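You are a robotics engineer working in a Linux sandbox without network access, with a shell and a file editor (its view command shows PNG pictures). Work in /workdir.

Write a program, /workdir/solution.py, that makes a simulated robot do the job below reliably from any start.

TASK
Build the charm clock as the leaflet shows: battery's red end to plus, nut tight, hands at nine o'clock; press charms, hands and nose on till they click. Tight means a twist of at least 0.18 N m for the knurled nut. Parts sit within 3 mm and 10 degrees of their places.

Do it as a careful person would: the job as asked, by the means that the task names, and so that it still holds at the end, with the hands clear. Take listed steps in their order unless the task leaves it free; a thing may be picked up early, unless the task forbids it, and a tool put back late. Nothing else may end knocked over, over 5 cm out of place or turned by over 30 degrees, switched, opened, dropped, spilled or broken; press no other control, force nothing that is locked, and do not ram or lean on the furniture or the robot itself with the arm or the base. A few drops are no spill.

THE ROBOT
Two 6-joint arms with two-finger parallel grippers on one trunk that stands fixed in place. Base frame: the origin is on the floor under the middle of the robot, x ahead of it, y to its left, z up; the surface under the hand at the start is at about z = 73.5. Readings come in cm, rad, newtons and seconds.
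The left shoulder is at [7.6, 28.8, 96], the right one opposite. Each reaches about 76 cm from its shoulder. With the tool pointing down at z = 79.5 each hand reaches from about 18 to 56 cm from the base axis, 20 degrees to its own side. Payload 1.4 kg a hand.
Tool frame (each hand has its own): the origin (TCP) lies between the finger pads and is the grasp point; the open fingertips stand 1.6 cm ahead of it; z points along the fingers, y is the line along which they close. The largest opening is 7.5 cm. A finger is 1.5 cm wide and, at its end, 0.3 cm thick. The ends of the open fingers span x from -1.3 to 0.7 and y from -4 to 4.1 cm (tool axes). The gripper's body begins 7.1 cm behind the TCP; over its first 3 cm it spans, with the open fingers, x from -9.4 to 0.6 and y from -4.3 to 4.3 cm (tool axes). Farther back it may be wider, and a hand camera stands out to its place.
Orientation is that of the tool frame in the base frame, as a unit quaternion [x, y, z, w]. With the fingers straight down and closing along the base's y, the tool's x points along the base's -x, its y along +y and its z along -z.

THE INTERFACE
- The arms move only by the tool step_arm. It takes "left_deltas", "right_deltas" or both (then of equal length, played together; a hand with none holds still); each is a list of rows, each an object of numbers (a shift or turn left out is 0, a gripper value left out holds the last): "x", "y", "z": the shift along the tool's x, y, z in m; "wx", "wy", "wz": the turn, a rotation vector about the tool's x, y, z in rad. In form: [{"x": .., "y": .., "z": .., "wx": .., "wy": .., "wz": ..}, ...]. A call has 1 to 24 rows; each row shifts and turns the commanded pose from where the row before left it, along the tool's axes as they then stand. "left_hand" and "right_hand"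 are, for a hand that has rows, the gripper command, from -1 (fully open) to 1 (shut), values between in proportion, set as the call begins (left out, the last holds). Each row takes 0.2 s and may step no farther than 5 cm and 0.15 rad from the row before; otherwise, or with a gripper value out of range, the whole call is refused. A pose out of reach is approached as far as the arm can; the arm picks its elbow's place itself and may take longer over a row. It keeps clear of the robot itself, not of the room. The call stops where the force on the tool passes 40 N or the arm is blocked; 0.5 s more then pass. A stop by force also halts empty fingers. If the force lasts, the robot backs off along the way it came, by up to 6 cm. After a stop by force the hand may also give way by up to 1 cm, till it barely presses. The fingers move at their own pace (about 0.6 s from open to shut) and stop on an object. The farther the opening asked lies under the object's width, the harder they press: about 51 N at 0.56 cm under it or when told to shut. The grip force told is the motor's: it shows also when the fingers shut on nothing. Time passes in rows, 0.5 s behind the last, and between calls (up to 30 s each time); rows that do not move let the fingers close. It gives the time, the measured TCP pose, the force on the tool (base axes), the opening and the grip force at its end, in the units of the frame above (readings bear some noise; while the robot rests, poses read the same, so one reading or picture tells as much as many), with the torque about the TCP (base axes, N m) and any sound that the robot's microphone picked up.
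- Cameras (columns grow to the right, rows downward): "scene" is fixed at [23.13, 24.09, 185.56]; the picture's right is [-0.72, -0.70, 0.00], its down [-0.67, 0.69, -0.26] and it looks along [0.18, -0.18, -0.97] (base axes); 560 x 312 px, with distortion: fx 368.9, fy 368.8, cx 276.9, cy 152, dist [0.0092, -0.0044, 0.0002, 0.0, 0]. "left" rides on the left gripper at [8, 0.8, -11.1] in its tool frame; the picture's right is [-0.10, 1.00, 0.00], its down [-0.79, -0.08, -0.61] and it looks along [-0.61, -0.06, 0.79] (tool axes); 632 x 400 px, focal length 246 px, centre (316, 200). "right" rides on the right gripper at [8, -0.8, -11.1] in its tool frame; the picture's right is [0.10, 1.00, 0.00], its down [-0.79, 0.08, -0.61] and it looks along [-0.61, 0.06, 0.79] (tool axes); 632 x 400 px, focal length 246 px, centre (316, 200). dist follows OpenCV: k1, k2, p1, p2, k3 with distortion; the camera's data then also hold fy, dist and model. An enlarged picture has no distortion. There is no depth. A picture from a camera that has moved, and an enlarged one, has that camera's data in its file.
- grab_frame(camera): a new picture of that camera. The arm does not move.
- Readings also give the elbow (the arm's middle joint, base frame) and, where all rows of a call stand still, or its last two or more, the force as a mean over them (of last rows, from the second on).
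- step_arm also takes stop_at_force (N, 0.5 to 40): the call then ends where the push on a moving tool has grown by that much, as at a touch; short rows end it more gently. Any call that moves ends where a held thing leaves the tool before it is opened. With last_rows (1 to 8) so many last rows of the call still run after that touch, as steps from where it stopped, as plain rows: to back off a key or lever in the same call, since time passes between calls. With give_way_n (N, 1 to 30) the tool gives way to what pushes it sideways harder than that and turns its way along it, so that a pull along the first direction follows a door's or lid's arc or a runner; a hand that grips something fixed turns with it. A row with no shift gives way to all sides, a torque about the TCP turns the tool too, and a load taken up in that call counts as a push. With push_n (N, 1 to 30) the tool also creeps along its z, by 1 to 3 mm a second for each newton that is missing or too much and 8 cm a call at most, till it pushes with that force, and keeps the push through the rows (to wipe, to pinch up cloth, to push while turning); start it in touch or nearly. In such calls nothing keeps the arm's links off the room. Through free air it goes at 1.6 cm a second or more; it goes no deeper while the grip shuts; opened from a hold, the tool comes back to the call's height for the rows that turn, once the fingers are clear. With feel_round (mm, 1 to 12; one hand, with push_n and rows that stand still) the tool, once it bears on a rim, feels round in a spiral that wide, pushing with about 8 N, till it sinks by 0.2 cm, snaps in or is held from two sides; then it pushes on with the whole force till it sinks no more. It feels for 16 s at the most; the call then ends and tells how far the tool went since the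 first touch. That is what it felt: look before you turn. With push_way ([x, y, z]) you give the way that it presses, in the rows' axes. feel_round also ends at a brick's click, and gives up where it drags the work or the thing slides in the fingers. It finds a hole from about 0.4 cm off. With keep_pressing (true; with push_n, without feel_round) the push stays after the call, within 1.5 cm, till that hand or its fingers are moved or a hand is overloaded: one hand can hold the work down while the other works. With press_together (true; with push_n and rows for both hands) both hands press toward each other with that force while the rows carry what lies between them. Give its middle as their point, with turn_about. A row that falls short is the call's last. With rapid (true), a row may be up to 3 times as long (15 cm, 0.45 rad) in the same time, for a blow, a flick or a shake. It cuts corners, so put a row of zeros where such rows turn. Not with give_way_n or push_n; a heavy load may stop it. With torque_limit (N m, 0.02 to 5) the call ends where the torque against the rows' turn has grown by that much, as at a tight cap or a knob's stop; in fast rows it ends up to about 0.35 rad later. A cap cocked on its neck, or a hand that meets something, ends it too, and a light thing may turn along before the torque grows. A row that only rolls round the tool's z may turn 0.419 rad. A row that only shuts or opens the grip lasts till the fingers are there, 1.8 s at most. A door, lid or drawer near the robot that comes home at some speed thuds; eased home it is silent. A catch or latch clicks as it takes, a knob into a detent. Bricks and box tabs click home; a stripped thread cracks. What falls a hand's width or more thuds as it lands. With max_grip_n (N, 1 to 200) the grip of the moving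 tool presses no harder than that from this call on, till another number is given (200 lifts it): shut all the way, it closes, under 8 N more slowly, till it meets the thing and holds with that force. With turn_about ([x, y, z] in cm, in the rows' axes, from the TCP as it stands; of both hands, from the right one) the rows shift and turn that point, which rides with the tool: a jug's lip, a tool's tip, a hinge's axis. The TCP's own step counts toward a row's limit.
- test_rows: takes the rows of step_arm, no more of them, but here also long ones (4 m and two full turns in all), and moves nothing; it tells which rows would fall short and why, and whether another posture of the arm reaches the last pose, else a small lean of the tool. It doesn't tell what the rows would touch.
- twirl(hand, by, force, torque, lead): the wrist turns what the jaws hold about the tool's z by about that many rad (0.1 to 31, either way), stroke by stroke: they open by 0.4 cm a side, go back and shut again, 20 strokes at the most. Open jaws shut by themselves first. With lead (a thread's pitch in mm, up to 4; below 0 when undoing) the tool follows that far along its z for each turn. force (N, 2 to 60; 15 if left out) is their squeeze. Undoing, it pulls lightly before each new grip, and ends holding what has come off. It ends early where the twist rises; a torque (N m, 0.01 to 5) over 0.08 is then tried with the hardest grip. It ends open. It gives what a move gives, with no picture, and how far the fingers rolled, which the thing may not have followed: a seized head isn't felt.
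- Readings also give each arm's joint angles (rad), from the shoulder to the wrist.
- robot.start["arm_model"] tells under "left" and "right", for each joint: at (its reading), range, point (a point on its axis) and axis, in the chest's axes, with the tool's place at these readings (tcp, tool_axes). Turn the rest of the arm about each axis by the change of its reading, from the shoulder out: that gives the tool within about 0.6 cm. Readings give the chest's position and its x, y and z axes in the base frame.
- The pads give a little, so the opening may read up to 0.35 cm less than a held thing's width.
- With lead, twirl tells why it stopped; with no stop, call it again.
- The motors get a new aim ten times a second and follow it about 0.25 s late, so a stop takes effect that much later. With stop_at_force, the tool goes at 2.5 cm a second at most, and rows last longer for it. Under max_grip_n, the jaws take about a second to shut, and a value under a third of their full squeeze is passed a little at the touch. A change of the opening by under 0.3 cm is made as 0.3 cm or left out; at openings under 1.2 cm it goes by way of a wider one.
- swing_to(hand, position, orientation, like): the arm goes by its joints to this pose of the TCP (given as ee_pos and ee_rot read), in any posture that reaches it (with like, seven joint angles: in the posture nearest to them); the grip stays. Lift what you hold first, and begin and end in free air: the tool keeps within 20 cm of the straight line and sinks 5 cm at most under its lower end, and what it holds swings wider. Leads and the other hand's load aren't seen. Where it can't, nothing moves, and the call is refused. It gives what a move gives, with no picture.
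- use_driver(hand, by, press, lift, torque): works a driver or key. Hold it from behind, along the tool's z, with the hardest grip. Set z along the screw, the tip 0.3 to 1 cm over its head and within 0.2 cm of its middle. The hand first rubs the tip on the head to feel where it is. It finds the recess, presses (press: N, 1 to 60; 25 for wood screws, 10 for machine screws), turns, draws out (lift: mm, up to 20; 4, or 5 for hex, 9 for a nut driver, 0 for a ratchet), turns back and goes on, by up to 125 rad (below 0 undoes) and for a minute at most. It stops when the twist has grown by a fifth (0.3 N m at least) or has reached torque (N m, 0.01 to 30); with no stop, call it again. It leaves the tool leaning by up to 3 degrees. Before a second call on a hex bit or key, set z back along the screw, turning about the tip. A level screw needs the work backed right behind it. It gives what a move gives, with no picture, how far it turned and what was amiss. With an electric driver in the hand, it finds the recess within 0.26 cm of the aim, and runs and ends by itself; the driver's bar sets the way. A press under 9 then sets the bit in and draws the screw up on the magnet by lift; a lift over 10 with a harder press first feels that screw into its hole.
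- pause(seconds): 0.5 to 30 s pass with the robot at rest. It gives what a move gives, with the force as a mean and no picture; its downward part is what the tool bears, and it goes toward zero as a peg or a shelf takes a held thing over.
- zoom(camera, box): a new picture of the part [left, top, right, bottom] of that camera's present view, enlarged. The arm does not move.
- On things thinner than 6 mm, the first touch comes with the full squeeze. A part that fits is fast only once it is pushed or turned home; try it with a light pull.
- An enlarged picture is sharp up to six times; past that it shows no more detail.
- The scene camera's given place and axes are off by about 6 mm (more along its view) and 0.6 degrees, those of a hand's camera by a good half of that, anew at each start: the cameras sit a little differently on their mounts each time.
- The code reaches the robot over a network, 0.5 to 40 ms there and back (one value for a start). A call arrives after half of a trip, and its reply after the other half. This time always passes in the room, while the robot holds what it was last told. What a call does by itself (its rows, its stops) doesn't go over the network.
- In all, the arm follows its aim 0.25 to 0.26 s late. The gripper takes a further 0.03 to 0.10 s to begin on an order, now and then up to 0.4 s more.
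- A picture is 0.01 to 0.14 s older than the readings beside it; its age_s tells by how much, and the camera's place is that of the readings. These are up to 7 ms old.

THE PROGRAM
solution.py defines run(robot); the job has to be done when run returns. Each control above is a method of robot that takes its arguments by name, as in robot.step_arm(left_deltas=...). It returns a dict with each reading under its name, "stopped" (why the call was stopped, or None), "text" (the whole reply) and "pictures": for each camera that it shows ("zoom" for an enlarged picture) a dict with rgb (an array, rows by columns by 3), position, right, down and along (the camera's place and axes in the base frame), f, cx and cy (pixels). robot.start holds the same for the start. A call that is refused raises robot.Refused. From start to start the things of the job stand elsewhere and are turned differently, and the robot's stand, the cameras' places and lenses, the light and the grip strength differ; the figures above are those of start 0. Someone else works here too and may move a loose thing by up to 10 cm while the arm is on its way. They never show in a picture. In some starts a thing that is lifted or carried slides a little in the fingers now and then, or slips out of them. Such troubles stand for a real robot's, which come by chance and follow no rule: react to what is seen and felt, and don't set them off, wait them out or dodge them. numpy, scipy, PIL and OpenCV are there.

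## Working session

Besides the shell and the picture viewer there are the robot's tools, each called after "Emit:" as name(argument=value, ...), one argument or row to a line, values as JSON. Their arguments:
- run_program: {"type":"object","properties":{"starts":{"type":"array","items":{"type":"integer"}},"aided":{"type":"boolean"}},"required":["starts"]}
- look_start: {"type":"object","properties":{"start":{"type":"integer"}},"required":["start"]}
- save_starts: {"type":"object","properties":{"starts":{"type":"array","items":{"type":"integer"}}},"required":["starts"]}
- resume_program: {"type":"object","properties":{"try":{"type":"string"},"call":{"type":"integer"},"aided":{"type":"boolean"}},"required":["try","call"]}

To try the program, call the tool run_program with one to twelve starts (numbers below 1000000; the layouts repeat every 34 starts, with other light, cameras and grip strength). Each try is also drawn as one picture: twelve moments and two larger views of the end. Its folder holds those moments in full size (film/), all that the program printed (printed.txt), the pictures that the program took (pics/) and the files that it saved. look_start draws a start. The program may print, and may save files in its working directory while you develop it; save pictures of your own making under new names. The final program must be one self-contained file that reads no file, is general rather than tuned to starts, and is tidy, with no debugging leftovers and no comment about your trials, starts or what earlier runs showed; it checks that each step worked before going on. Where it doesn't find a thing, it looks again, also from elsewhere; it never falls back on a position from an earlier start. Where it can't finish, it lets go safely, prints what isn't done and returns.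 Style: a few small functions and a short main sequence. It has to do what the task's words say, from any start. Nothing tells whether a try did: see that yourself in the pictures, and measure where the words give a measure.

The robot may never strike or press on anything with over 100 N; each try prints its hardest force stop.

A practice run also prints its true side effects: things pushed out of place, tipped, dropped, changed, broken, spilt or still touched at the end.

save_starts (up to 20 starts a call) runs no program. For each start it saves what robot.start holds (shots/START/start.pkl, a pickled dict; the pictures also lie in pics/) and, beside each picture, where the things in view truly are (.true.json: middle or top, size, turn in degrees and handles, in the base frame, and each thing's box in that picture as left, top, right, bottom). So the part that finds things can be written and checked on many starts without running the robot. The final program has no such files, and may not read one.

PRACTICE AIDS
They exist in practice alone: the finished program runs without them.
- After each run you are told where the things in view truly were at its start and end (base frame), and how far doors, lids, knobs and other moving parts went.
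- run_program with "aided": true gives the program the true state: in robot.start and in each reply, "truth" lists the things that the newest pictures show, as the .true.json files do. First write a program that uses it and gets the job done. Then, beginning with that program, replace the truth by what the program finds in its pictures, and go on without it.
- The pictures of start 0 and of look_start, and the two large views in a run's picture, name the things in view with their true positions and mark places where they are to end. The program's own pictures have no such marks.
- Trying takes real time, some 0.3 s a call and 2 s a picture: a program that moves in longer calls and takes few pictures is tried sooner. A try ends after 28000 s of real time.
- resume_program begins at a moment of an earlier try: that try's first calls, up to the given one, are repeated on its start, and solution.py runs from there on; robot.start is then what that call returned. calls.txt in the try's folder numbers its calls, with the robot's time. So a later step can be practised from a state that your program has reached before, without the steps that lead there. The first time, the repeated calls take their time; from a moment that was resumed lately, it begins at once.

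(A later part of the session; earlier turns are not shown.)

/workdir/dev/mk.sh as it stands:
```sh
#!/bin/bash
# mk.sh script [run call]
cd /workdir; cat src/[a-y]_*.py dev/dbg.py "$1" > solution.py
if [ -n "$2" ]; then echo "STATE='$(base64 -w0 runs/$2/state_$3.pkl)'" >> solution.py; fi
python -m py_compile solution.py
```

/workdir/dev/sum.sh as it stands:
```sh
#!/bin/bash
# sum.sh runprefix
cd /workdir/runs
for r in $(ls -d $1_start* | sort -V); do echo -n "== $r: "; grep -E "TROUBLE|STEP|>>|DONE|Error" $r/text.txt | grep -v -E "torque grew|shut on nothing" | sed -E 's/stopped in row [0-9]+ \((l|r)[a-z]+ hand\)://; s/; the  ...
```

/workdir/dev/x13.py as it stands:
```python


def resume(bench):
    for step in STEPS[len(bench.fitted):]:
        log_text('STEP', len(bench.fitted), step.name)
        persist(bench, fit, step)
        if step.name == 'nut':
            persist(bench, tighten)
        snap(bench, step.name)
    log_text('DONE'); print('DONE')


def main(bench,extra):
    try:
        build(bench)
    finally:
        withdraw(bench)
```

```bash
cd /workdir; dev/sum.sh 032 | cut -c1-700; dev/mk.sh dev/x13.py
```

```text
== 032_start2: [83]bat [109]dia [138]nut [354]gre [412]blu [453]yel [485]red [551]hea [588]hea [620]hea [648]hea [679]sta {[715] >> left hand out of reach, approached as far as the ar} {[724] >> left hand out of reach, approached as far as the ar} [751]sta [785]sta [821]sta [906]hou [972]min [1001]nos {[1053] DONE} 
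== 032_start3: [81]bat [127]dia [195]nut [423]gre [481]blu [507]yel {[567] TROUBLE no yellow bear is to be seen} {[631] TROUBLE no yellow bear is to be seen} {[695] TROUBLE no yellow bear is to be seen} {[759] TROUBLE no yellow bear is to be seen} {[823] TROUBLE no yellow bear is to be seen} {[887] TROUBLE no yellow bear is to be seen} 
== 032_start4: [99]bat [157]dia [194]nut [436]gre [481]blu [510]yel [555]red [594]hea [620]hea [669]hea [709]hea [736]sta [785]sta [823]sta [866]sta [906]hou [950]min [996]nos {[1023] DONE} 
== 032_start6: [84]bat [142]dia [170]nut [394]gre [442]blu [467]yel [513]red [561]hea [612]hea [640]hea [667]hea [698]sta [748]sta [785]sta [815]sta [931]hou {[944] >> right hand out of reach, approached as far as the a} {[945] >> right hand out of reach, approached as far as the a} {[947] >> right hand out of reach, approached as far as the a} [989]min [1032]nos {[1061] DONE} 
== 032_start7: [80]bat [127]dia [156]nut [365]gre [464]blu [497]yel [523]red [576]hea [604]hea [631]hea [669]hea [724]sta [751]sta [787]sta [814]sta [863]hou [916]min {[923] >> the arm was blocked (hand on something outside)} {[1010] >> the force on the tool passed its limit at 40 N } {[1024] >> the arm was blocked (hand on something outside)} {[1041] >> the force on the tool passed its limit at 40 N } {[1059] >> the force on the tool passed its limit at 40 N } {[1102] >> the force on the tool passed its limit at 40 N } 
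== 032_start8: [105]bat [152]dia [180]nut [432]gre [468]blu [495]yel [522]red [553]hea [585]hea [626]hea [686]hea [730]sta [798]sta [826]sta [861]sta [887]hou [917]min [973]nos {[1014] DONE} 
== 032_start14: [84]bat [131]dia [162]nut [385]gre [467]blu [495]yel [523]red [572]hea {[616] >> the arm was blocked} {[639] >> the arm was blocked} {[660] >> the arm was blocked} {[683] >> the arm was blocked} {[686] TROUBLE the heart does not go on} [723]hea [754]hea [785]hea [835]sta [894]sta [936]sta [962]sta [998]hou [1048]min [1096]nos {[1122] DONE} 
== 032_start15: {[88] TROUBLE the right arm could not be calibrated} [176]bat [220]dia [250]nut [474]gre {[578] TROUBLE the green bear does not go on} [614]blu [645]yel [690]red {[826] TROUBLE the red bear does not go on} [873]hea [909]hea [957]hea [983]hea [1083]sta [1120]sta [1230]sta [1258]sta [1314]hou [1358]min [1440]nos {[1469] DONE} 
== 032_start16: [86]bat [117]dia [155]nut {[188] >> left hand out of reach, approached as far as the ar} {[197] >> the held thing left the tool} {[207] >> left hand out of reach, approached as far as the ar} {[209] >> left hand out of reach, approached as far as the ar} [402]gre [447]blu [496]yel [562]red [590]hea [621]hea [659]hea [702]hea [729]sta {[755] >> the held thing left the tool} [821]sta {[949] TROUBLE the star does not go on} {[1077] TROUBLE the star does not go on} {[1200] TROUBLE the star does not go on} {[1318] TROUBLE the star does not go on} {[1445] TROUBLE the star does not go on} {[1571] TROUBLE the star does not go on} 
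== 032_start17: [129]bat {[166] >> the held thing left the tool} [221]dia [260]nut [472]gre [640]blu [671]yel {[680] >> right hand out of reach, approached as far as the a} {[681] >> right hand out of reach, approached as far as the a} {[683] >> right hand out of reach, approached as far as the a} {[684] >> right hand out of reach, approached as far as the a} {[687] >> right hand out of reach, approached as far as the a} [730]red [782]hea [807]hea [834]hea [896]hea [966]sta [1011]sta [1064]sta [1090]sta [1178]hou [1229]min [1277]nos {[1302] DONE} 
== 032_start18: [84]bat [135]dia [163]nut [414]gre [484]blu [512]yel [583]red [622]hea {[657] TROUBLE the heart has slid too deep between the finger} [694]hea [730]hea [756]hea [794]sta [875]sta [904]sta [935]sta [963]hou [1037]min [1093]nos {[1155] DONE} 
== 032_start19: [99]bat [157]dia [184]nut [388]gre [435]blu [481]yel [507]red [552]hea [596]hea [635]hea [665]hea [775]sta [802]sta [829]sta [877]sta [943]hou [1011]min [1094]nos {[1132] DONE} 
```

Emit:
run_program(
  starts=[3,7,15,16,14,1,10,11,13,17,6,9],
  aided=true,
)

```text
start 3: the program ran to its end; ended at 1932 s after 1045 calls; force stops 0; side effects: none; picture: runs/036_start3/film.png
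truly, at the start (base frame, cm): bear face dial middle [39.2, 40.4, 74.3], turned 64.0 degrees; clock battery middle [62.7, 23.1, 74.2], turned -101.0 degrees; knurled nut middle [60.8, 6.5, 73.9], turned 164.0 degrees; red bear charm middle [42.0, -23.2, 74.0], turned 114.0 degrees; pink heart charm middle [33.2, 2.9, 74.0], turned -98.0 degrees; gold star charm middle [38.5, -4.2, 74.0], turned -87.0 degrees; yellow bear charm middle [22.4, -22.2, 74.0], turned 41.0 degrees; gold star charm middle [32.8, -29.1, 74.0], turned -158.0 degrees; pink heart charm middle [47.7, -24.1, 74.0], turned -92.0 degrees; blue bear charm middle [28.7, -2.2, 74.0], turned -97.0 degrees; pink heart charm middle [40.1, -12.1, 74.0], turned -78.0 degrees; gold star charm middle [45.3, -8.9, 74.0], turned -114.0 degrees; green bear charm middle [58.8, -5.4, 74.0], turned -74.0 degrees; gold star charm middle [46.9, -31.5, 74.0], turned 112.0 degrees; pink heart charm middle [53.7, -3.3, 74.0], turned -121.0 degrees; hour hand middle [67.1, -9.2, 73.9], turned -98.0 degrees
truly, at the end (base frame, cm): bear face dial middle [45.4, 9.9, 77.4], turned -90.0 degrees; clock battery middle [39.8, 9.9, 75.4], turned -89.0 degrees; knurled nut middle [45.4, 9.9, 78.7], turned 68.0 degrees; red bear charm middle [53.8, 9.9, 77.8], turned -89.0 degrees; pink heart charm middle [52.6, 5.8, 77.8], turned -89.0 degrees; gold star charm middle [49.7, 17.1, 77.8], turned -90.0 degrees; yellow bear charm middle [45.6, 1.6, 77.8], turned -91.0 degrees; gold star charm middle [49.7, 2.6, 77.8], turned -161.0 degrees; pink heart charm middle [38.2, 5.7, 77.8], turned -90.0 degrees; blue bear charm middle [37.2, 9.8, 77.8], turned -90.0 degrees; pink heart charm middle [52.5, 14.1, 77.8], turned -90.0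 degrees; gold star charm middle [41.4, 2.8, 77.8], turned -17.0 degrees; green bear charm middle [45.4, 18.2, 77.8], turned -90.0 degrees; gold star charm middle [41.1, 17.1, 77.8], turned 54.0 degrees; pink heart charm middle [38.1, 14.0, 77.8], turned -89.0 degrees; hour hand middle [45.4, 11.7, 79.8], turned -90.0 degrees
DONE

start 7: the program ran to its end; ended at 2068 s after 1139 calls; force stops 0; side effects: none; picture: runs/036_start7/film.png
truly, at the start (base frame, cm): bear face dial middle [51.6, 49.2, 74.3], turned 116.0 degrees; clock battery middle [62.3, 25.7, 74.2], turned 124.0 degrees; knurled nut middle [62.2, 3.6, 73.9], turned -43.0 degrees; red bear charm middle [33.0, -16.2, 74.0], turned -13.0 degrees; pink heart charm middle [38.1, 1.0, 74.0], turned -118.0 degrees; gold star charm middle [38.1, -5.2, 74.0], turned -114.0 degrees; yellow bear charm middle [26.0, -22.9, 74.0], turned -177.0 degrees; gold star charm middle [33.8, -26.7, 74.0], turned -109.0 degrees; pink heart charm middle [49.2, -17.8, 74.0], turned -69.0 degrees; blue bear charm middle [27.4, 4.1, 74.0], turned -113.0 degrees; pink heart charm middle [42.6, -11.3, 74.0], turned -77.0 degrees; gold star charm middle [29.4, -8.6, 74.0], turned -8.0 degrees; green bear charm middle [53.0, -0.6, 74.0], turned 65.0 degrees; gold star charm middle [41.3, -27.7, 74.0], turned 143.0 degrees; pink heart charm middle [44.6, -1.3, 74.0], turned -58.0 degrees; hour hand middle [48.6, -11.5, 73.9], turned -24.0 degrees
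truly, at the end (base frame, cm): bear face dial middle [45.5, 14.8, 77.4], turned -91.0 degrees; knurled nut middle [45.5, 14.9, 78.7], turned -147.0 degrees; red bear charm middle [53.9, 14.7, 77.8], turned -91.0 degrees; pink heart charm middle [52.7, 18.8, 77.8], turned -92.0 degrees; gold star charm middle [49.7, 21.8, 77.8], turned 126.0 degrees; yellow bear charm middle [45.4, 6.5, 77.8], turned -91.0 degrees; gold star charm middle [41.4, 7.7, 77.8], turned -92.0 degrees; pink heart charm middle [38.2, 10.8, 77.8], turned -92.0 degrees; blue bear charm middle [37.3, 15.0, 77.8], turned -91.0 degrees; pink heart charm middle [38.3, 19.1, 77.8], turned -90.0 degrees; gold star charm middle [49.4, 7.5, 77.8], turned 125.0 degrees; green bear charm middle [45.7, 23.1, 77.8], turned -91.0 degrees; gold star charm middle [41.4, 22.2, 77.8], turned 53.0 degrees; pink heart charm middle [52.5, 10.5, 77.8], turned -91.0 degrees; hour hand middle [45.5, 16.6, 79.8], turned -91.0 degrees; minute hand middle [48.2, 14.8, 80.8], turned -91.0 degrees
DONE

start 15: the program ran to its end; ended at 2361 s after 1313 calls; force stops 0; side effects: none; picture: runs/036_start15/film.png
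truly, at the start (base frame, cm): bear face dial middle [36.8, 48.8, 74.3], turned 143.0 degrees; clock battery middle [61.2, 31.9, 74.2], turned 171.0 degrees; knurled nut middle [66.2, 15.3, 73.9], turned -150.0 degrees; red bear charm middle [43.6, -14.3, 74.0], turned 4.0 degrees; pink heart charm middle [33.0, 4.2, 74.0], turned -104.0 degrees; gold star charm middle [52.9, -4.7, 74.0], turned 117.0 degrees; yellow bear charm middle [28.1, -4.2, 74.0], turned -29.0 degrees; gold star charm middle [42.9, -20.7, 74.0], turned 62.0 degrees; pink heart charm middle [61.2, -0.7, 74.0], turned -82.0 degrees; blue bear charm middle [26.4, 8.3, 74.0], turned -69.0 degrees; pink heart charm middle [40.4, 4.5, 74.0], turned -105.0 degrees; gold star charm middle [36.2, -5.9, 74.0], turned -104.0 degrees; green bear charm middle [49.8, 5.4, 74.0], turned -155.0 degrees; gold star charm middle [50.5, -18.2, 74.0], turned 140.0 degrees; pink heart charm middle [44.9, 4.5, 74.0], turned -90.0 degrees; hour hand middle [57.3, 6.3, 73.9], turned 7.0 degrees
truly, at the end (base frame, cm): bear face dial middle [45.4, 19.8, 77.4], turned -90.0 degrees; clock battery middle [39.8, 19.9, 75.4], turned -90.0 degrees; knurled nut middle [45.4, 19.8, 78.7], turned 87.0 degrees; red bear charm middle [53.8, 19.8, 77.8], turned -90.0 degrees; pink heart charm middle [52.5, 23.9, 77.8], turned -91.0 degrees; gold star charm middle [41.2, 27.0, 77.8], turned 125.0 degrees; yellow bear charm middle [45.4, 11.5, 77.8], turned -90.0 degrees; gold star charm middle [41.1, 12.6, 77.8], turned 126.0 degrees; pink heart charm middle [38.2, 24.0, 77.8], turned -90.0 degrees; blue bear charm middle [37.2, 19.9, 77.8], turned -91.0 degrees; pink heart charm middle [38.1, 15.7, 77.8], turned -91.0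 degrees; gold star charm middle [49.5, 26.9, 77.8], turned 126.0 degrees; green bear charm middle [45.5, 28.1, 77.8], turned -91.0 degrees; gold star charm middle [49.4, 12.7, 77.8], turned 53.0 degrees; pink heart charm middle [52.5, 15.6, 77.8], turned -91.0 degrees; hour hand middle [45.4, 21.6, 79.8], turned -90.0 degrees
DONE

start 16: the program ran to its end; ended at 3374 s after 1850 calls; force stops 0; side effects: none; picture: runs/036_start16/film.png
truly, at the start (base frame, cm): bear face dial middle [32.4, 37.7, 74.3], turned 89.0 degrees; clock battery middle [55.9, 26.4, 74.2], turned -109.0 degrees; knurled nut middle [63.5, -1.0, 73.9], turned -119.0 degrees; red bear charm middle [29.6, -10.3, 74.0], turned 101.0 degrees; pink heart charm middle [32.1, 3.7, 74.0], turned -102.0 degrees; gold star charm middle [50.7, -10.1, 74.0], turned 43.0 degrees; yellow bear charm middle [29.0, -20.3, 74.0], turned 91.0 degrees; gold star charm middle [36.4, -25.8, 74.0], turned 116.0 degrees; pink heart charm middle [51.0, -17.8, 74.0], turned -93.0 degrees; blue bear charm middle [37.7, -10.5, 74.0], turned 79.0 degrees; pink heart charm middle [45.0, -15.7, 74.0], turned -93.0 degrees; gold star charm middle [39.7, -16.8, 74.0], turned 21.0 degrees; green bear charm middle [49.9, -3.3, 74.0], turned -94.0 degrees; gold star charm middle [51.6, -32.8, 74.0], turned 177.0 degrees; pink heart charm middle [44.0, -8.9, 74.0], turned -113.0 degrees; hour hand middle [64.8, -9.9, 73.9], turned -93.0 degrees
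truly, at the end (base frame, cm): bear face dial middle [45.1, 10.0, 77.4], turned -93.0 degrees; knurled nut middle [45.1, 10.0, 78.7], turned -172.0 degrees; red bear charm middle [53.4, 9.6, 77.8], turned -92.0 degrees; pink heart charm middle [52.0, 5.5, 77.8], turned -93.0 degrees; gold star charm middle [48.7, 2.7, 77.8], turned 50.0 degrees; yellow bear charm middle [44.7, 1.7, 77.8], turned -92.0 degrees; gold star charm middle [41.4, 17.4, 77.8], turned -94.0 degrees; pink heart charm middle [37.6, 6.2, 77.8], turned -94.0 degrees; blue bear charm middle [36.9, 10.4, 77.8], turned -93.0 degrees; pink heart charm middle [38.0, 14.5, 77.8], turned -95.0 degrees; gold star charm middle [49.5, 17.1, 77.8], turned 52.0 degrees; green bear charm middle [45.6, 18.3, 77.8], turned -93.0 degrees; gold star charm middle [40.7, 3.1, 77.8], turned -93.0 degrees; pink heart charm middle [52.4, 13.8, 77.8], turned -93.0 degrees; hour hand middle [45.1, 11.7, 79.8], turned -93.0 degrees; minute hand middle [47.8, 9.8, 80.8], turned -93.0 degrees
DONE

start 14: the program ran to its end; ended at 1960 s after 1090 calls; force stops 0; side effects: none; picture: runs/036_start14/film.png
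truly, at the start (base frame, cm): bear face dial middle [43.2, 29.6, 74.3], turned 31.0 degrees; clock battery middle [64.2, 3.3, 74.2], turned 172.0 degrees; knurled nut middle [63.8, -2.3, 73.9], turned 154.0 degrees; red bear charm middle [34.0, -28.9, 74.0], turned -112.0 degrees; pink heart charm middle [39.7, -18.3, 74.0], turned -121.0 degrees; gold star charm middle [56.1, -21.7, 74.0], turned -70.0 degrees; yellow bear charm middle [29.3, -37.9, 74.0], turned 146.0 degrees; gold star charm middle [55.9, -36.8, 74.0], turned -40.0 degrees; pink heart charm middle [53.5, -28.5, 74.0], turned -56.0 degrees; blue bear charm middle [49.5, -17.5, 74.0], turned -110.0 degrees; pink heart charm middle [48.3, -23.4, 74.0], turned -117.0 degrees; gold star charm middle [42.1, -25.3, 74.0], turned 133.0 degrees; green bear charm middle [56.9, -14.4, 74.0], turned -178.0 degrees; gold star charm middle [59.0, -31.1, 74.0], turned 157.0 degrees; pink heart charm middle [37.6, -12.6, 74.0], turned -75.0 degrees; hour hand middle [64.8, -12.7, 73.9], turned -159.0 degrees
truly, at the end (base frame, cm): bear face dial middle [45.9, 0.1, 77.4], turned -90.0 degrees; knurled nut middle [45.9, 0.1, 78.7], turned 117.0 degrees; red bear charm middle [54.2, 0.1, 77.8], turned -90.0 degrees; pink heart charm middle [38.6, 4.2, 77.8], turned -90.0 degrees; gold star charm middle [41.7, -7.0, 77.8], turned -18.0 degrees; yellow bear charm middle [45.9, -8.2, 77.8], turned -90.0 degrees; gold star charm middle [50.0, 7.4, 77.8], turned -18.0 degrees; pink heart charm middle [38.6, -4.1, 77.8], turned -89.0 degrees; blue bear charm middle [37.6, 0.1, 77.8], turned -90.0 degrees; pink heart charm middle [53.0, 4.2, 77.8], turned -90.0 degrees; gold star charm middle [50.0, -7.0,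 77.8], turned -18.0 degrees; green bear charm middle [45.9, 8.4, 77.8], turned -90.0 degrees; gold star charm middle [41.7, 7.1, 77.8], turned -162.0 degrees; pink heart charm middle [53.0, -4.1, 77.8], turned -92.0 degrees; hour hand middle [45.9, 1.8, 79.8], turned -90.0 degrees; minute hand middle [48.6, 0.1, 80.8], turned -90.0 degrees
DONE

start 1: the program ran to its end; ended at 1980 s after 1054 calls; force stops 0; side effects: none; picture: runs/036_start1/film.png
truly, at the start (base frame, cm): bear face dial middle [46.5, 41.1, 74.3], turned -49.0 degrees; clock battery middle [70.0, 21.7, 74.2], turned -96.0 degrees; knurled nut middle [68.9, 11.7, 73.9], turned 171.0 degrees; red bear charm middle [44.0, -22.5, 74.0], turned -108.0 degrees; pink heart charm middle [43.5, -4.9, 74.0], turned -89.0 degrees; gold star charm middle [48.8, -4.9, 74.0], turned -90.0 degrees; yellow bear charm middle [35.8, -29.7, 74.0], turned -76.0 degrees; gold star charm middle [38.0, -15.2, 74.0], turned -177.0 degrees; pink heart charm middle [49.7, -19.5, 74.0], turned -104.0 degrees; blue bear charm middle [32.2, -1.2, 74.0], turned 17.0 degrees; pink heart charm middle [51.2, -10.9, 74.0], turned -90.0 degrees; gold star charm middle [45.0, -11.1, 74.0], turned -171.0 degrees; green bear charm middle [57.4, -5.8, 74.0], turned -115.0 degrees; gold star charm middle [51.1, -25.6, 74.0], turned -53.0 degrees; pink heart charm middle [38.3, -3.0, 74.0], turned -127.0 degrees; hour hand middle [66.9, -5.8, 73.9], turned -173.0 degrees
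truly, at the end (base frame, cm): bear face dial middle [50.7, 9.8, 77.4], turned -89.0 degrees; clock battery middle [45.1, 9.9, 75.5], turned -89.0 degrees; knurled nut middle [50.7, 9.9, 78.7], turned 75.0 degrees; red bear charm middle [59.1, 10.0, 77.8], turned -88.0 degrees; pink heart charm middle [57.7, 14.1, 77.8], turned -87.0 degrees; gold star charm middle [54.9, 17.1, 77.8], turned -89.0 degrees; yellow bear charm middle [50.9, 1.5, 77.8], turned -90.0 degrees; gold star charm middle [55.1, 2.7, 77.8], turned -89.0 degrees; pink heart charm middle [43.4, 13.9, 77.8], turned -89.0 degrees; blue bear charm middle [42.5, 9.7, 77.8], turned -90.0 degrees; pink heart charm middle [43.5, 5.6, 77.8], turned -90.0 degrees; gold star charm middle [46.6, 17.0, 77.8], turned -90.0 degrees; green bear charm middle [50.7, 18.1, 77.8], turned -89.0 degrees; gold star charm middle [46.8, 2.6, 77.8], turned -89.0 degrees; pink heart charm middle [57.9, 5.8, 77.8], turned -90.0 degrees; hour hand middle [50.7, 11.6, 79.8], turned -90.0 degrees
DONE

start 10: the program ran to its end; ended at 1985 s after 1088 calls; force stops 0; side effects: none; picture: runs/036_start10/film.png
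truly, at the start (base frame, cm): bear face dial middle [29.9, 36.4, 74.3], turned 115.0 degrees; clock battery middle [58.2, 24.6, 74.2], turned 118.0 degrees; knurled nut middle [64.7, 18.5, 73.9], turned 148.0 degrees; red bear charm middle [30.9, -13.3, 74.0], turned 90.0 degrees; pink heart charm middle [37.1, -8.6, 74.0], turned -121.0 degrees; gold star charm middle [62.4, -2.6, 74.0], turned 153.0 degrees; yellow bear charm middle [30.3, -27.2, 74.0], turned 56.0 degrees; gold star charm middle [38.0, -29.7, 74.0], turned -63.0 degrees; pink heart charm middle [52.3, -18.0, 74.0], turned -84.0 degrees; blue bear charm middle [31.0, -3.9, 74.0], turned -63.0 degrees; pink heart charm middle [41.8, -13.4, 74.0], turned -94.0 degrees; gold star charm middle [44.9, -24.4, 74.0], turned 161.0 degrees; green bear charm middle [62.1, 6.6, 74.0], turned -78.0 degrees; gold star charm middle [48.1, -32.7, 74.0], turned 57.0 degrees; pink heart charm middle [49.0, -3.5, 74.0], turned -65.0 degrees; hour hand middle [54.3, -11.5, 73.9], turned 173.0 degrees
truly, at the end (base frame, cm): bear face dial middle [45.7, 10.1, 77.4], turned -91.0 degrees; clock battery middle [40.1, 10.2, 75.4], turned -91.0 degrees; knurled nut middle [45.7, 10.1, 78.7], turned 68.0 degrees; red bear charm middle [54.1, 10.0, 77.8], turned -90.0 degrees; pink heart charm middle [52.9, 14.2, 77.8], turned -91.0 degrees; gold star charm middle [41.6, 17.3, 77.8], turned 125.0 degrees; yellow bear charm middle [45.6, 1.8, 77.8], turned -92.0 degrees; gold star charm middle [41.3, 3.1, 77.8], turned 53.0 degrees; pink heart charm middle [38.3, 6.1, 77.8], turned -91.0 degrees; blue bear charm middle [37.5, 10.3, 77.8], turned -91.0 degrees; pink heart charm middle [52.7, 5.9, 77.8], turned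 -90.0 degrees; gold star charm middle [50.1, 17.2, 77.8], turned -92.0 degrees; green bear charm middle [45.9, 18.4, 77.8], turned -91.0 degrees; gold star charm middle [49.6, 3.0, 77.8], turned 50.0 degrees; pink heart charm middle [38.5, 14.4, 77.8], turned -91.0 degrees; hour hand middle [45.7, 11.8, 79.8], turned -91.0 degrees
DONE

start 11: the program ran to its end; ended at 2372 s after 1372 calls; force stops 0; side effects: none; picture: runs/036_start11/film.png
truly, at the start (base frame, cm): bear face dial middle [49.2, 32.1, 74.3], turned -13.0 degrees; clock battery middle [46.0, 14.7, 74.2], turned 90.0 degrees; knurled nut middle [62.7, -1.4, 73.9], turned -101.0 degrees; red bear charm middle [55.0, -23.5, 74.0], turned -115.0 degrees; pink heart charm middle [31.5, -9.5, 74.0], turned -108.0 degrees; gold star charm middle [52.6, -15.2, 74.0], turned 112.0 degrees; yellow bear charm middle [37.8, -36.3, 74.0], turned -114.0 degrees; gold star charm middle [48.6, -25.6, 74.0], turned -6.0 degrees; pink heart charm middle [38.9, -30.8, 74.0], turned -79.0 degrees; blue bear charm middle [29.3, -18.1, 74.0], turned -150.0 degrees; pink heart charm middle [40.5, -22.4, 74.0], turned -98.0 degrees; gold star charm middle [18.4, -15.6, 74.0], turned -124.0 degrees; green bear charm middle [60.1, -13.3, 74.0], turned -93.0 degrees; gold star charm middle [45.5, -45.2, 74.0], turned 112.0 degrees; pink heart charm middle [43.3, -15.9, 74.0], turned -78.0 degrees; hour hand middle [65.8, -18.8, 73.9], turned -76.0 degrees
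truly, at the end (base frame, cm): bear face dial middle [45.8, 0.0, 77.4], turned -91.0 degrees; clock battery middle [40.2, 0.2, 75.5], turned -90.0 degrees; knurled nut middle [45.8, 0.0, 78.7], turned 126.0 degrees; red bear charm middle [54.2, -0.2, 77.8], turned -92.0 degrees; pink heart charm middle [53.0, 4.0, 77.8], turned -91.0 degrees; gold star charm middle [50.1, 7.2, 77.8], turned -20.0 degrees; yellow bear charm middle [45.6, -8.3, 77.8], turned -91.0 degrees; gold star charm middle [49.6, -7.2, 77.8], turned 52.0 degrees; pink heart charm middle [38.4, -4.0, 77.8], turned -91.0 degrees; blue bear charm middle [37.6, 0.2, 77.8], turned -92.0 degrees; pink heart charm middle [52.8, -4.3, 77.8], turned -91.0 degrees; gold star charm middle [41.8, 7.1, 77.8], turned -164.0 degrees; green bear charm middle [46.1, 8.3, 77.8], turned -92.0 degrees; gold star charm middle [41.3, -7.0, 77.8], turned 52.0 degrees; pink heart charm middle [38.6, 4.3, 77.8], turned -92.0 degrees; hour hand middle [45.8, 1.8, 79.8], turned -91.0 degrees
DONE

start 13: the program ran to its end; ended at 2036 s after 1141 calls; force stops 0; side effects: none; picture: runs/036_start13/film.png
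truly, at the start (base frame, cm): bear face dial middle [49.5, 49.3, 74.3], turned 106.0 degrees; clock battery middle [67.5, 31.6, 74.2], turned -6.0 degrees; knurled nut middle [67.4, 23.7, 73.9], turned -52.0 degrees; red bear charm middle [44.3, -1.2, 74.0], turned -95.0 degrees; pink heart charm middle [40.6, 5.1, 74.0], turned -101.0 degrees; gold star charm middle [66.5, -0.8, 74.0], turned -56.0 degrees; yellow bear charm middle [30.2, -7.6, 74.0], turned -60.0 degrees; gold star charm middle [34.9, -14.0, 74.0], turned -4.0 degrees; pink heart charm middle [61.3, -10.9, 74.0], turned -107.0 degrees; blue bear charm middle [38.8, -0.8, 74.0], turned -70.0 degrees; pink heart charm middle [48.3, -6.3, 74.0], turned -83.0 degrees; gold star charm middle [29.3, -1.8, 74.0], turned 134.0 degrees; green bear charm middle [70.8, 12.7, 74.0], turned -36.0 degrees; gold star charm middle [53.3, -20.0, 74.0], turned 177.0 degrees; pink heart charm middle [46.4, 5.8, 74.0], turned -79.0 degrees; hour hand middle [55.5, -1.1, 73.9], turned -168.0 degrees
truly, at the end (base frame, cm): bear face dial middle [50.4, 19.9, 77.4], turned -91.0 degrees; clock battery middle [44.8, 19.9, 75.4], turned -91.0 degrees; knurled nut middle [50.4, 19.8, 78.7], turned -145.0 degrees; red bear charm middle [58.7, 19.8, 77.8], turned -91.0 degrees; pink heart charm middle [57.5, 23.9, 77.8], turned -90.0 degrees; gold star charm middle [46.4, 27.1, 77.8], turned -92.0 degrees; yellow bear charm middle [50.3, 11.6, 77.8], turned -91.0 degrees; gold star charm middle [54.3, 12.7, 77.8], turned 53.0 degrees; pink heart charm middle [43.1, 24.1, 77.8], turned -91.0 degrees; blue bear charm middle [42.1, 20.0, 77.8], turned -90.0 degrees; pink heart charm middle [57.4, 15.6, 77.8], turned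 -91.0 degrees; gold star charm middle [54.6, 27.1, 77.8], turned -19.0 degrees; green bear charm middle [50.5, 28.2, 77.8], turned -90.0 degrees; gold star charm middle [46.0, 12.8, 77.8], turned 53.0 degrees; pink heart charm middle [43.0, 15.8, 77.8], turned -90.0 degrees; hour hand middle [50.4, 21.6, 79.8], turned -90.0 degrees
DONE

start 17: the program ran to its end; ended at 2594 s after 1499 calls; force stops 1, the hardest at 40 N; side effects: none; picture: runs/036_start17/film.png
truly, at the start (base frame, cm): bear face dial middle [45.0, 33.2, 74.3], turned -39.0 degrees; clock battery middle [66.5, 14.5, 74.2], turned 98.0 degrees; knurled nut middle [65.3, 3.5, 73.9], turned -5.0 degrees; red bear charm middle [48.9, -28.9, 74.0], turned -73.0 degrees; pink heart charm middle [44.9, -14.9, 74.0], turned -68.0 degrees; gold star charm middle [55.8, -17.6, 74.0], turned -63.0 degrees; yellow bear charm middle [31.2, -39.4, 74.0], turned -36.0 degrees; gold star charm middle [35.2, -33.9, 74.0], turned -170.0 degrees; pink heart charm middle [44.0, -24.2, 74.0], turned -72.0 degrees; blue bear charm middle [34.4, -10.4, 74.0], turned -47.0 degrees; pink heart charm middle [59.6, -8.9, 74.0], turned -68.0 degrees; gold star charm middle [49.2, -20.3, 74.0], turned -164.0 degrees; green bear charm middle [65.2, -6.5, 74.0], turned 160.0 degrees; gold star charm middle [55.0, -30.6, 74.0], turned 73.0 degrees; pink heart charm middle [51.3, -12.4, 74.0], turned -115.0 degrees; hour hand middle [66.4, -15.5, 73.9], turned 70.0 degrees
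truly, at the end (base frame, cm): bear face dial middle [50.7, 5.0, 77.4], turned -90.0 degrees; knurled nut middle [50.7, 5.0, 78.7], turned -18.0 degrees; red bear charm middle [59.1, 5.0, 77.8], turned -91.0 degrees; pink heart charm middle [43.4, 0.9, 77.8], turned -91.0 degrees; gold star charm middle [46.7, -2.2, 77.8], turned -90.0 degrees; yellow bear charm middle [50.8, -3.3, 77.8], turned -91.0 degrees; gold star charm middle [46.6, 12.1, 77.8], turned -162.0 degrees; pink heart charm middle [57.8, 0.8, 77.8], turned -90.0 degrees; blue bear charm middle [42.5, 5.0, 77.8], turned -90.0 degrees; pink heart charm middle [43.5, 9.2, 77.8], turned -91.0 degrees; gold star charm middle [54.8, 12.1, 77.8], turned 125.0 degrees; green bear charm middle [50.8, 13.3, 77.8], turned -90.0 degrees; gold star charm middle [54.9, -2.4, 77.8], turned -162.0 degrees; pink heart charm middle [57.8, 9.1, 77.8], turned -91.0 degrees; hour hand middle [50.7, 6.8, 79.8], turned -90.0 degrees; minute hand middle [53.5, 5.0, 80.8], turned -90.0 degrees
DONE

start 6: the program ran to its end; ended at 2101 s after 1160 calls; force stops 0; side effects: none; picture: runs/036_start6/film.png
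truly, at the start (base frame, cm): bear face dial middle [51.1, 36.4, 74.3], turned -6.0 degrees; clock battery middle [57.8, 14.8, 74.2], turned -92.0 degrees; knurled nut middle [67.6, 1.9, 73.9], turned 70.0 degrees; red bear charm middle [39.9, -26.8, 74.0], turned -73.0 degrees; pink heart charm middle [39.0, -10.2, 74.0], turned -57.0 degrees; gold star charm middle [55.8, -8.4, 74.0], turned -96.0 degrees; yellow bear charm middle [24.1, -25.7, 74.0], turned 122.0 degrees; gold star charm middle [39.3, -38.5, 74.0], turned -101.0 degrees; pink heart charm middle [53.2, -26.6, 74.0], turned -66.0 degrees; blue bear charm middle [21.7, -2.3, 74.0], turned -152.0 degrees; pink heart charm middle [46.6, -19.4, 74.0], turned -83.0 degrees; gold star charm middle [30.8, -26.2, 74.0], turned -46.0 degrees; green bear charm middle [62.3, 0.5, 74.0], turned -163.0 degrees; gold star charm middle [56.4, -33.5, 74.0], turned 25.0 degrees; pink heart charm middle [43.7, -13.3, 74.0], turned -80.0 degrees; hour hand middle [61.7, -5.8, 73.9], turned 97.0 degrees
truly, at the end (base frame, cm): bear face dial middle [45.9, 5.1, 77.4], turned -91.0 degrees; clock battery middle [40.2, 5.2, 75.4], turned -91.0 degrees; knurled nut middle [45.8, 5.1, 78.7], turned -52.0 degrees; red bear charm middle [54.3, 5.0, 77.8], turned -91.0 degrees; pink heart charm middle [53.1, 9.2, 77.8], turned -92.0 degrees; gold star charm middle [41.9, 12.3, 77.8], turned -163.0 degrees; yellow bear charm middle [45.8, -3.2, 77.8], turned -91.0 degrees; gold star charm middle [49.8, -2.0, 77.8], turned 54.0 degrees; pink heart charm middle [52.9, 0.9, 77.8], turned -93.0 degrees; blue bear charm middle [37.7, 5.3, 77.8], turned -91.0 degrees; pink heart charm middle [38.7, 9.4, 77.8], turned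 -90.0 degrees; gold star charm middle [41.8, -2.0, 77.8], turned -90.0 degrees; green bear charm middle [46.1, 13.4, 77.8], turned -91.0 degrees; gold star charm middle [50.3, 12.3, 77.8], turned -91.0 degrees; pink heart charm middle [38.6, 1.1, 77.8], turned -92.0 degrees; hour hand middle [45.9, 6.8, 79.8], turned -91.0 degrees
DONE

start 9: the program ran to its end; ended at 806 s after 491 calls; force stops 0; side effects: none; picture: runs/036_start9/film.png
truly, at the start (base frame, cm): bear face dial middle [40.7, 32.2, 74.3], turned -78.0 degrees; clock battery middle [65.5, 18.1, 74.2], turned -157.0 degrees; knurled nut middle [63.7, -1.2, 73.9], turned 28.0 degrees; red bear charm middle [41.6, -27.3, 74.0], turned -100.0 degrees; pink heart charm middle [31.5, 1.8, 74.0], turned -105.0 degrees; gold star charm middle [53.6, -18.7, 74.0], turned -83.0 degrees; yellow bear charm middle [51.5, -26.3, 74.0], turned -98.0 degrees; gold star charm middle [42.6, -34.1, 74.0], turned -34.0 degrees; pink heart charm middle [58.4, -23.6, 74.0], turned -112.0 degrees; blue bear charm middle [37.5, -4.7, 74.0], turned -79.0 degrees; pink heart charm middle [39.7, -11.8, 74.0], turned -66.0 degrees; gold star charm middle [34.9, -20.8, 74.0], turned 40.0 degrees; green bear charm middle [57.9, -12.6, 74.0], turned 177.0 degrees; gold star charm middle [62.7, -31.3, 74.0], turned 78.0 degrees; pink heart charm middle [47.7, -15.3, 74.0], turned -89.0 degrees; hour hand middle [65.1, -11.5, 73.9], turned 13.0 degrees
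truly, at the end (base frame, cm): bear face dial middle [23.3, 21.0, 74.3], turned -74.0 degrees; clock battery middle [45.1, 5.0, 75.4], turned -90.0 degrees; knurled nut middle [31.7, -9.9, 73.9], turned 59.0 degrees; red bear charm middle [41.6, -27.3, 74.0], turned -100.0 degrees; pink heart charm middle [31.5, 1.8, 74.0], turned -105.0 degrees; gold star charm middle [53.6, -18.7, 74.0], turned -83.0 degrees; yellow bear charm middle [51.5, -26.3, 74.0], turned -98.0 degrees; gold star charm middle [42.6, -34.1, 74.0], turned -34.0 degrees; pink heart charm middle [58.4, -23.6, 74.0], turned -112.0 degrees; blue bear charm middle [37.5, -4.7, 74.0], turned -79.0 degrees; pink heart charm middle [39.7, -11.8, 74.0], turned -66.0 degrees; gold star charm middle [34.9, -20.8, 74.0], turned 40.0 degrees; green bear charm middle [57.9, -12.6, 74.0], turned 177.0 degrees; gold star charm middle [62.7, -31.3, 74.0], turned 78.0 degrees; pink heart charm middle [47.7, -15.3, 74.0], turned -89.0 degrees; hour hand middle [65.1, -11.5, 73.9], turned 13.0 degrees
<run_path>.Trouble: no dial is to be seen
```

```bash
cd /workdir; dev/sum.sh 036 | cut -c1-900; sed -n '/STEP 1 dial/,$p' runs/036_start9/text.txt | cut -c1-200 | head -70
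```

```text
== 036_start1: {[94] >> the held thing left the tool} [119]bat [172]dia [201]nut [408]gre [475]blu [501]yel [528]red [583]hea [609]hea [636]hea [665]hea [732]sta [760]sta [820]sta [871]sta [921]hou [975]min [1024]nos {[1053] DONE} 
== 036_start3: [102]bat [150]dia [180]nut [379]gre [436]blu [462]yel [513]red [558]hea [584]hea [612]hea [663]hea [750]sta [789]sta [817]sta [854]sta [905]hou [956]min [1012]nos {[1043] DONE} 
== 036_start6: [82]bat [127]dia [211]nut [421]gre [561]blu [609]yel [657]red [704]hea [742]hea [773]hea [818]hea [853]sta [906]sta [935]sta [961]sta [1056]hou [1104]min [1133]nos {[1159] DONE} 
== 036_start7: [86]bat [135]dia {[151] >> the held thing left the tool} [191]nut [437]gre [514]blu [540]yel [574]red [619]hea [650]hea [686]hea [725]hea [766]sta [805]sta [832]sta [865]sta [974]hou [1041]min [1091]nos {[1138] DONE} 
== 036_start9: [103]bat [148]dia {[240] TROUBLE the dial does not go on} {[263] >> the held thing left the tool} {[299] TROUBLE no dial is to be seen} {[330] TROUBLE no dial is to be seen} {[373] TROUBLE no dial is to be seen} {[411] TROUBLE no dial is to be seen} {[454] TROUBLE no dial is to be seen} {[490] TROUBLE no dial is to be seen} 
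== 036_start10: [191]bat [234]dia [275]nut [474]gre [509]blu [536]yel [584]red [640]hea [679]hea [704]hea [742]hea [770]sta [827]sta [865]sta [892]sta [948]hou [995]min [1044]nos {[1087] DONE} 
== 036_start11: [112]bat [155]dia [245]nut [438]gre [486]blu [514]yel [554]red [579]hea [612]hea [640]hea [679]hea [727]sta [809]sta [837]sta [864]sta [930]hou {[1085] TROUBLE the hour hand could not be taken up} [1158]min [1319]nos {[1370] DONE} 
== 036_start13: [124]bat [177]dia [265]nut [549]gre [575]blu [602]yel [643]red [668]hea [698]hea [736]hea [763]hea [816]sta [842]sta [890]sta [956]sta [1013]hou [1063]min [1114]nos {[1139] DONE} 
== 036_start14: [83]bat [135]dia [161]nut [413]gre [471]blu [506]yel [554]red [581]hea {[666] >> the arm was blocked} [672]hea [730]hea [772]hea [799]sta [857]sta [886]sta [945]sta [986]hou [1018]min [1064]nos {[1089] DONE} 
== 036_start15: [81]bat [125]dia [153]nut [366]gre [412]blu [442]yel [513]red [560]hea [594]hea [622]hea [650]hea [815]sta {[864] TROUBLE the star does not go on} [901]sta {[921] >> the held thing left the tool} [995]sta [1064]sta [1173]hou [1203]min [1285]nos {[1311] DONE} 
== 036_start16: [87]bat [113]dia [161]nut {[253] TROUBLE no nut is to be seen} {[341] TROUBLE no nut is to be seen} {[424] TROUBLE no nut is to be seen} {[505] TROUBLE no nut is to be seen} {[603] TROUBLE no nut is to be seen} {[769] TROUBLE no nut is to be seen} [1151]gre [1205]blu [1252]yel [1299]red [1337]hea [1375]hea [1422]hea [1473]hea [1500]sta [1528]sta [1555]sta [1582]sta [1644]hou [1701]min [1810]nos {[1848] DONE} 
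== 036_start17: {[104] >> the force on the tool passed its limit at 40 N } [128]bat [182]dia [214]nut [410]gre [505]blu [556]yel [596]red [641]hea {[684] >> the held thing left the tool} {[690] TROUBLE the heart slipped out} {[798] >> the arm was blocked (hand on something outside)} {[844] TROUBLE the heart does not go on} {[878] >> the arm was blocked} [884]hea {[939] >> the arm was blocked} [945]hea [975]hea {[997] >> the held thing left the tool} [1095]sta [1148]sta [1176]sta [1225]sta [1312]hou [1368]min {[1383] >> the held thing left the tool} [1428]nos {[1497] DONE} 
[148] STEP 1 dial
[148] route dial [40.82 32.26] 0.57 left final pitch -6.0 width 4.56
[151] hover dial 0.89 0.34 0.89 [ 0.28  0.14 -0.18] -0.03 z -0.26
[154]    round 0.92 by reading [-0.03  0.07 -0.09] seen [-0.07  0.08  0.07]
[157] gripped 4.35 4.56 [-0.17  0.06  0.07] 56.3
[158] held dial [0.91] [-0.01  0.    0.01  0.14 -0.01 -0.09] 4.35
[158]    grasp error [-0.09 -0.    0.06] tips 0.96
[161] held dial [0.88] [ 0.   -0.    0.    0.   -0.03 -0.01] 4.33
[162]    near [-4.6  1.  56.3  0.1  0.5  0.3] F [-0.4, -0.1, -1.2] 
[163]    down [-0.7 -1.2 46.5 -0.4  0.7  0.2] F [-1.2, 0.7, 0.7] 
[164]    down [ 0.1  0.1 43.7 -0.1  0.   0.1] F [0.1, 0.2, -2.5] 
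[165]    down [ 0.8  2.  43.9  0.4 -0.2  0. ] F [1.7, -1.5, -1.9] 
[166]    down [ 0.6  1.7 42.1  0.4 -0.2  0. ] F [0.8, -0.3, -1.8] 
[167]    touch [-2.5  1.  38.3  0.1 -0.   0.1] F [0.4, -0.8, -0.9] 
[167]    MISS dial left aim [0. 0.] miss [ 1.01  2.54 38.33] tips 0.96
[171] held dial [0.87] [ 0.    0.    0.   -0.02  0.01 -0.  ] 4.33
[172]    near [-2.3 -1.2 47.8 -0.7  1.   0.3] F [2.4, -1.6, -1.6] 
[173]    down [-0.7 -2.4 46.5 -0.6  0.4 -0.2] F [1.6, -0.7, -0.3] 
[174]    down [-1.1 -1.9 46.3 -0.3  0.3  0.1] F [-1.5, 0.5, -2.0] 
[175]    touch [-1.6 -1.1 40.8 -0.   0.3  0.2] F [-0.2, -0.1, -0.5] 
[175]    MISS dial left aim [0. 0.] miss [-1.11  1.67 40.77] tips 0.96
[179] held dial [0.88] [ 0.   -0.    0.    0.   -0.02 -0.01] 4.33
[180]    near [-0.3 -2.3 52.4 -1.   0.2 -0.2] F [-1.1, 0.9, 2.3] 
[181]    down [-0.4 -2.4 52.4 -0.4 -0.  -0. ] F [0.7, 0.9, 2.5] 
[182]    down [-0.9 -2.4 52.  -0.4  0.1  0. ] F [-0.7, 1.0, 4.4] 
[183]    touch [-2.6 -5.1 51.6 -0.4  0.2  0. ] F [-0.8, 0.0, 7.5] 
[183]    MISS dial left aim [-2.7  1.3] miss [-5.05  2.61 51.59] tips 0.96
[187] held dial [0.88] [-0.    0.    0.    0.01  0.   -0.01] 4.33
[188]    near [-2.   0.9 47.9 -1.   0.5  0. ] F [-1.1, 0.3, -1.6] 
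[189]    down [-0.6 -0.8 37.5 -0.3 -0.1  0. ] F [1.5, -1.1, -2.3] 
[190]    down [-0.7 -0.3 37.   0.1 -0.   0.1] F [1.5, -0.1, 0.7] 
[191]    down [-0.7 -0.2 36.5  0.1  0.1  0.2] F [-0.2, 2.4, 2.2] 
[192]    touch [-0.6  0.5 14.8 -0.2  1.5  0.2] F [-0.7, -0.8, -1.4] 
[192]    MISS dial left aim [ 1.87 -2.35] miss [ 0.55  0.63 14.8 ] tips 0.95
[196] held dial [0.88] [ 0.   -0.    0.   -0.01 -0.01 -0.01] 4.33
[197]    near [-1.3  1.  52.1 -0.5  0.   0.1] F [-4.8, 1.1, -0.5] 
[198]    down [-1.6 -0.2 52.   0.  -0.2  0.3] F [0.2, 0.4, 4.5] 
[199]    down [-0.7  0.5 45.8 -0.   0.1  0.2] F [-2.3, 2.2, 4.5] 
[200]    down [-0.5 -0.3 45.6 -0.1  0.   0.1] F [0.1, 1.0, 5.2] 
[201]    down [-0.3  0.1 45.6 -0.1  0.  -0.1] F [-2.3, 2.4, 5.1] 
[202]    touch [-3.5 -0.9 45.4 -0.1  0.1 -0.1] F [-3.6, 2.9, 8.4] 
[202]    MISS dial left aim [-0.67  2.92] miss [-0.89  3.53 45.37] tips 0.95
[206] held dial [0.88] [ 0.01  0.    0.02 -0.02 -0.19 -0.01] 4.33
[207]    near [ 1.3  4.4 60.5  0.7 -0.1  0.1] F [-1.1, 1.3, -1.7] 
[208]    down [ 2.4  4.  58.6  1.1 -0.3 -0.1] F [1.8, -0.5, -1.9] 
[209]    down [-0.6  3.8 54.   0.9 -0.2  0.1] F [0.1, 0.3, -2.6] 
[210]    down [ 0.1  4.4 52.5  0.9 -0.3  0.1] F [-2.3, 0.9, -0.3] 
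[211]    down [-0.1  4.  52.6  0.9 -0.3  0.2] F [1.2, 0.9, 2.2] 
[212]    touch [ 3.   3.5 52.3  0.9 -0.3  0.2] F [-2.1, 2.2, 3.5] 
[212]    MISS dial left aim [-0.67 -2.92] miss [ 3.47 -3.01 52.35] tips 0.94
[216] held dial [0.88] [ 0.   -0.   -0.   -0.01 -0.   -0.  ] 4.33
[217]    near [-1.5  1.9 54.5 -0.   0.4  0.2] F [-0.5, 0.1, -1.6] 
[218]    down [-1.4  1.1 52.8  0.1  0.2 -0.1] F [1.7, -0.3, -0.4] 
[219]    down [ 0.9  2.3 52.4  0.2 -0.2  0.3] F [0.4, 0.3, -1.7] 
[220]    touch [-2.   2.5 48.3  0.2 -0.1  0.3] F [0.1, -0.3, -1.4] 
[220]    MISS dial left aim [1.87 2.35] miss [ 2.5   2.02 48.3 ] tips 0.94
[224] held dial [0.89] [-0.    0.    0.   -0.01 -0.01 -0.01] 4.33
[225]    near [-1.9 -2.2 52.5 -0.7  0.7  0. ] F [-0.1, 1.1, 2.6] 
[226]    down [-1.5 -2.3 52.4 -0.3  0.4  0. ] F [1.2, 0.5, 3.0] 
[227]    down [-0.3 -3.2 52.2 -0.5  0.   0. ] F [0.3, 1.1, 4.1] 
[228]    touch [ 1.6 -6.5 51.7 -0.6 -0.2 -0.1] F [-2.9, 1.7, 6.4] 
[228]    MISS dial left aim [-2.7 -1.3] miss [-6.51 -1.56 51.68] tips 0.94
[232] held dial [0.89] [ 0.   -0.   -0.    0.01  0.01  0.  ] 4.33
[233]    near [ 0.7  4.7 62.2  1.1 -0.3  0.3] F [-1.1, 0.4, -0.7] 
[234]    down [ 0.8  3.7 54.5  0.4 -0.1 -0. ] F [-1.1, 0.9, -1.6] 
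[235]    down [ 1.1  2.9 53.   0.5 -0.4  0.1] F [1.1, -0.2, 0.1] 
[236]    down [ 1.3  2.9 53.   0.6 -0.3  0. ] F [0.4, -0.5, 0.6] 
[237]    touch [ 0.8  5.2 52.7  0.7 -0.3  0. ] F [1.2, 0.5, 2.5] 
[237]    MISS dial left aim [3. 0.] miss [ 5.17 -0.79 52.73] tips 0.94
[240] TROUBLE the dial does not go on
```

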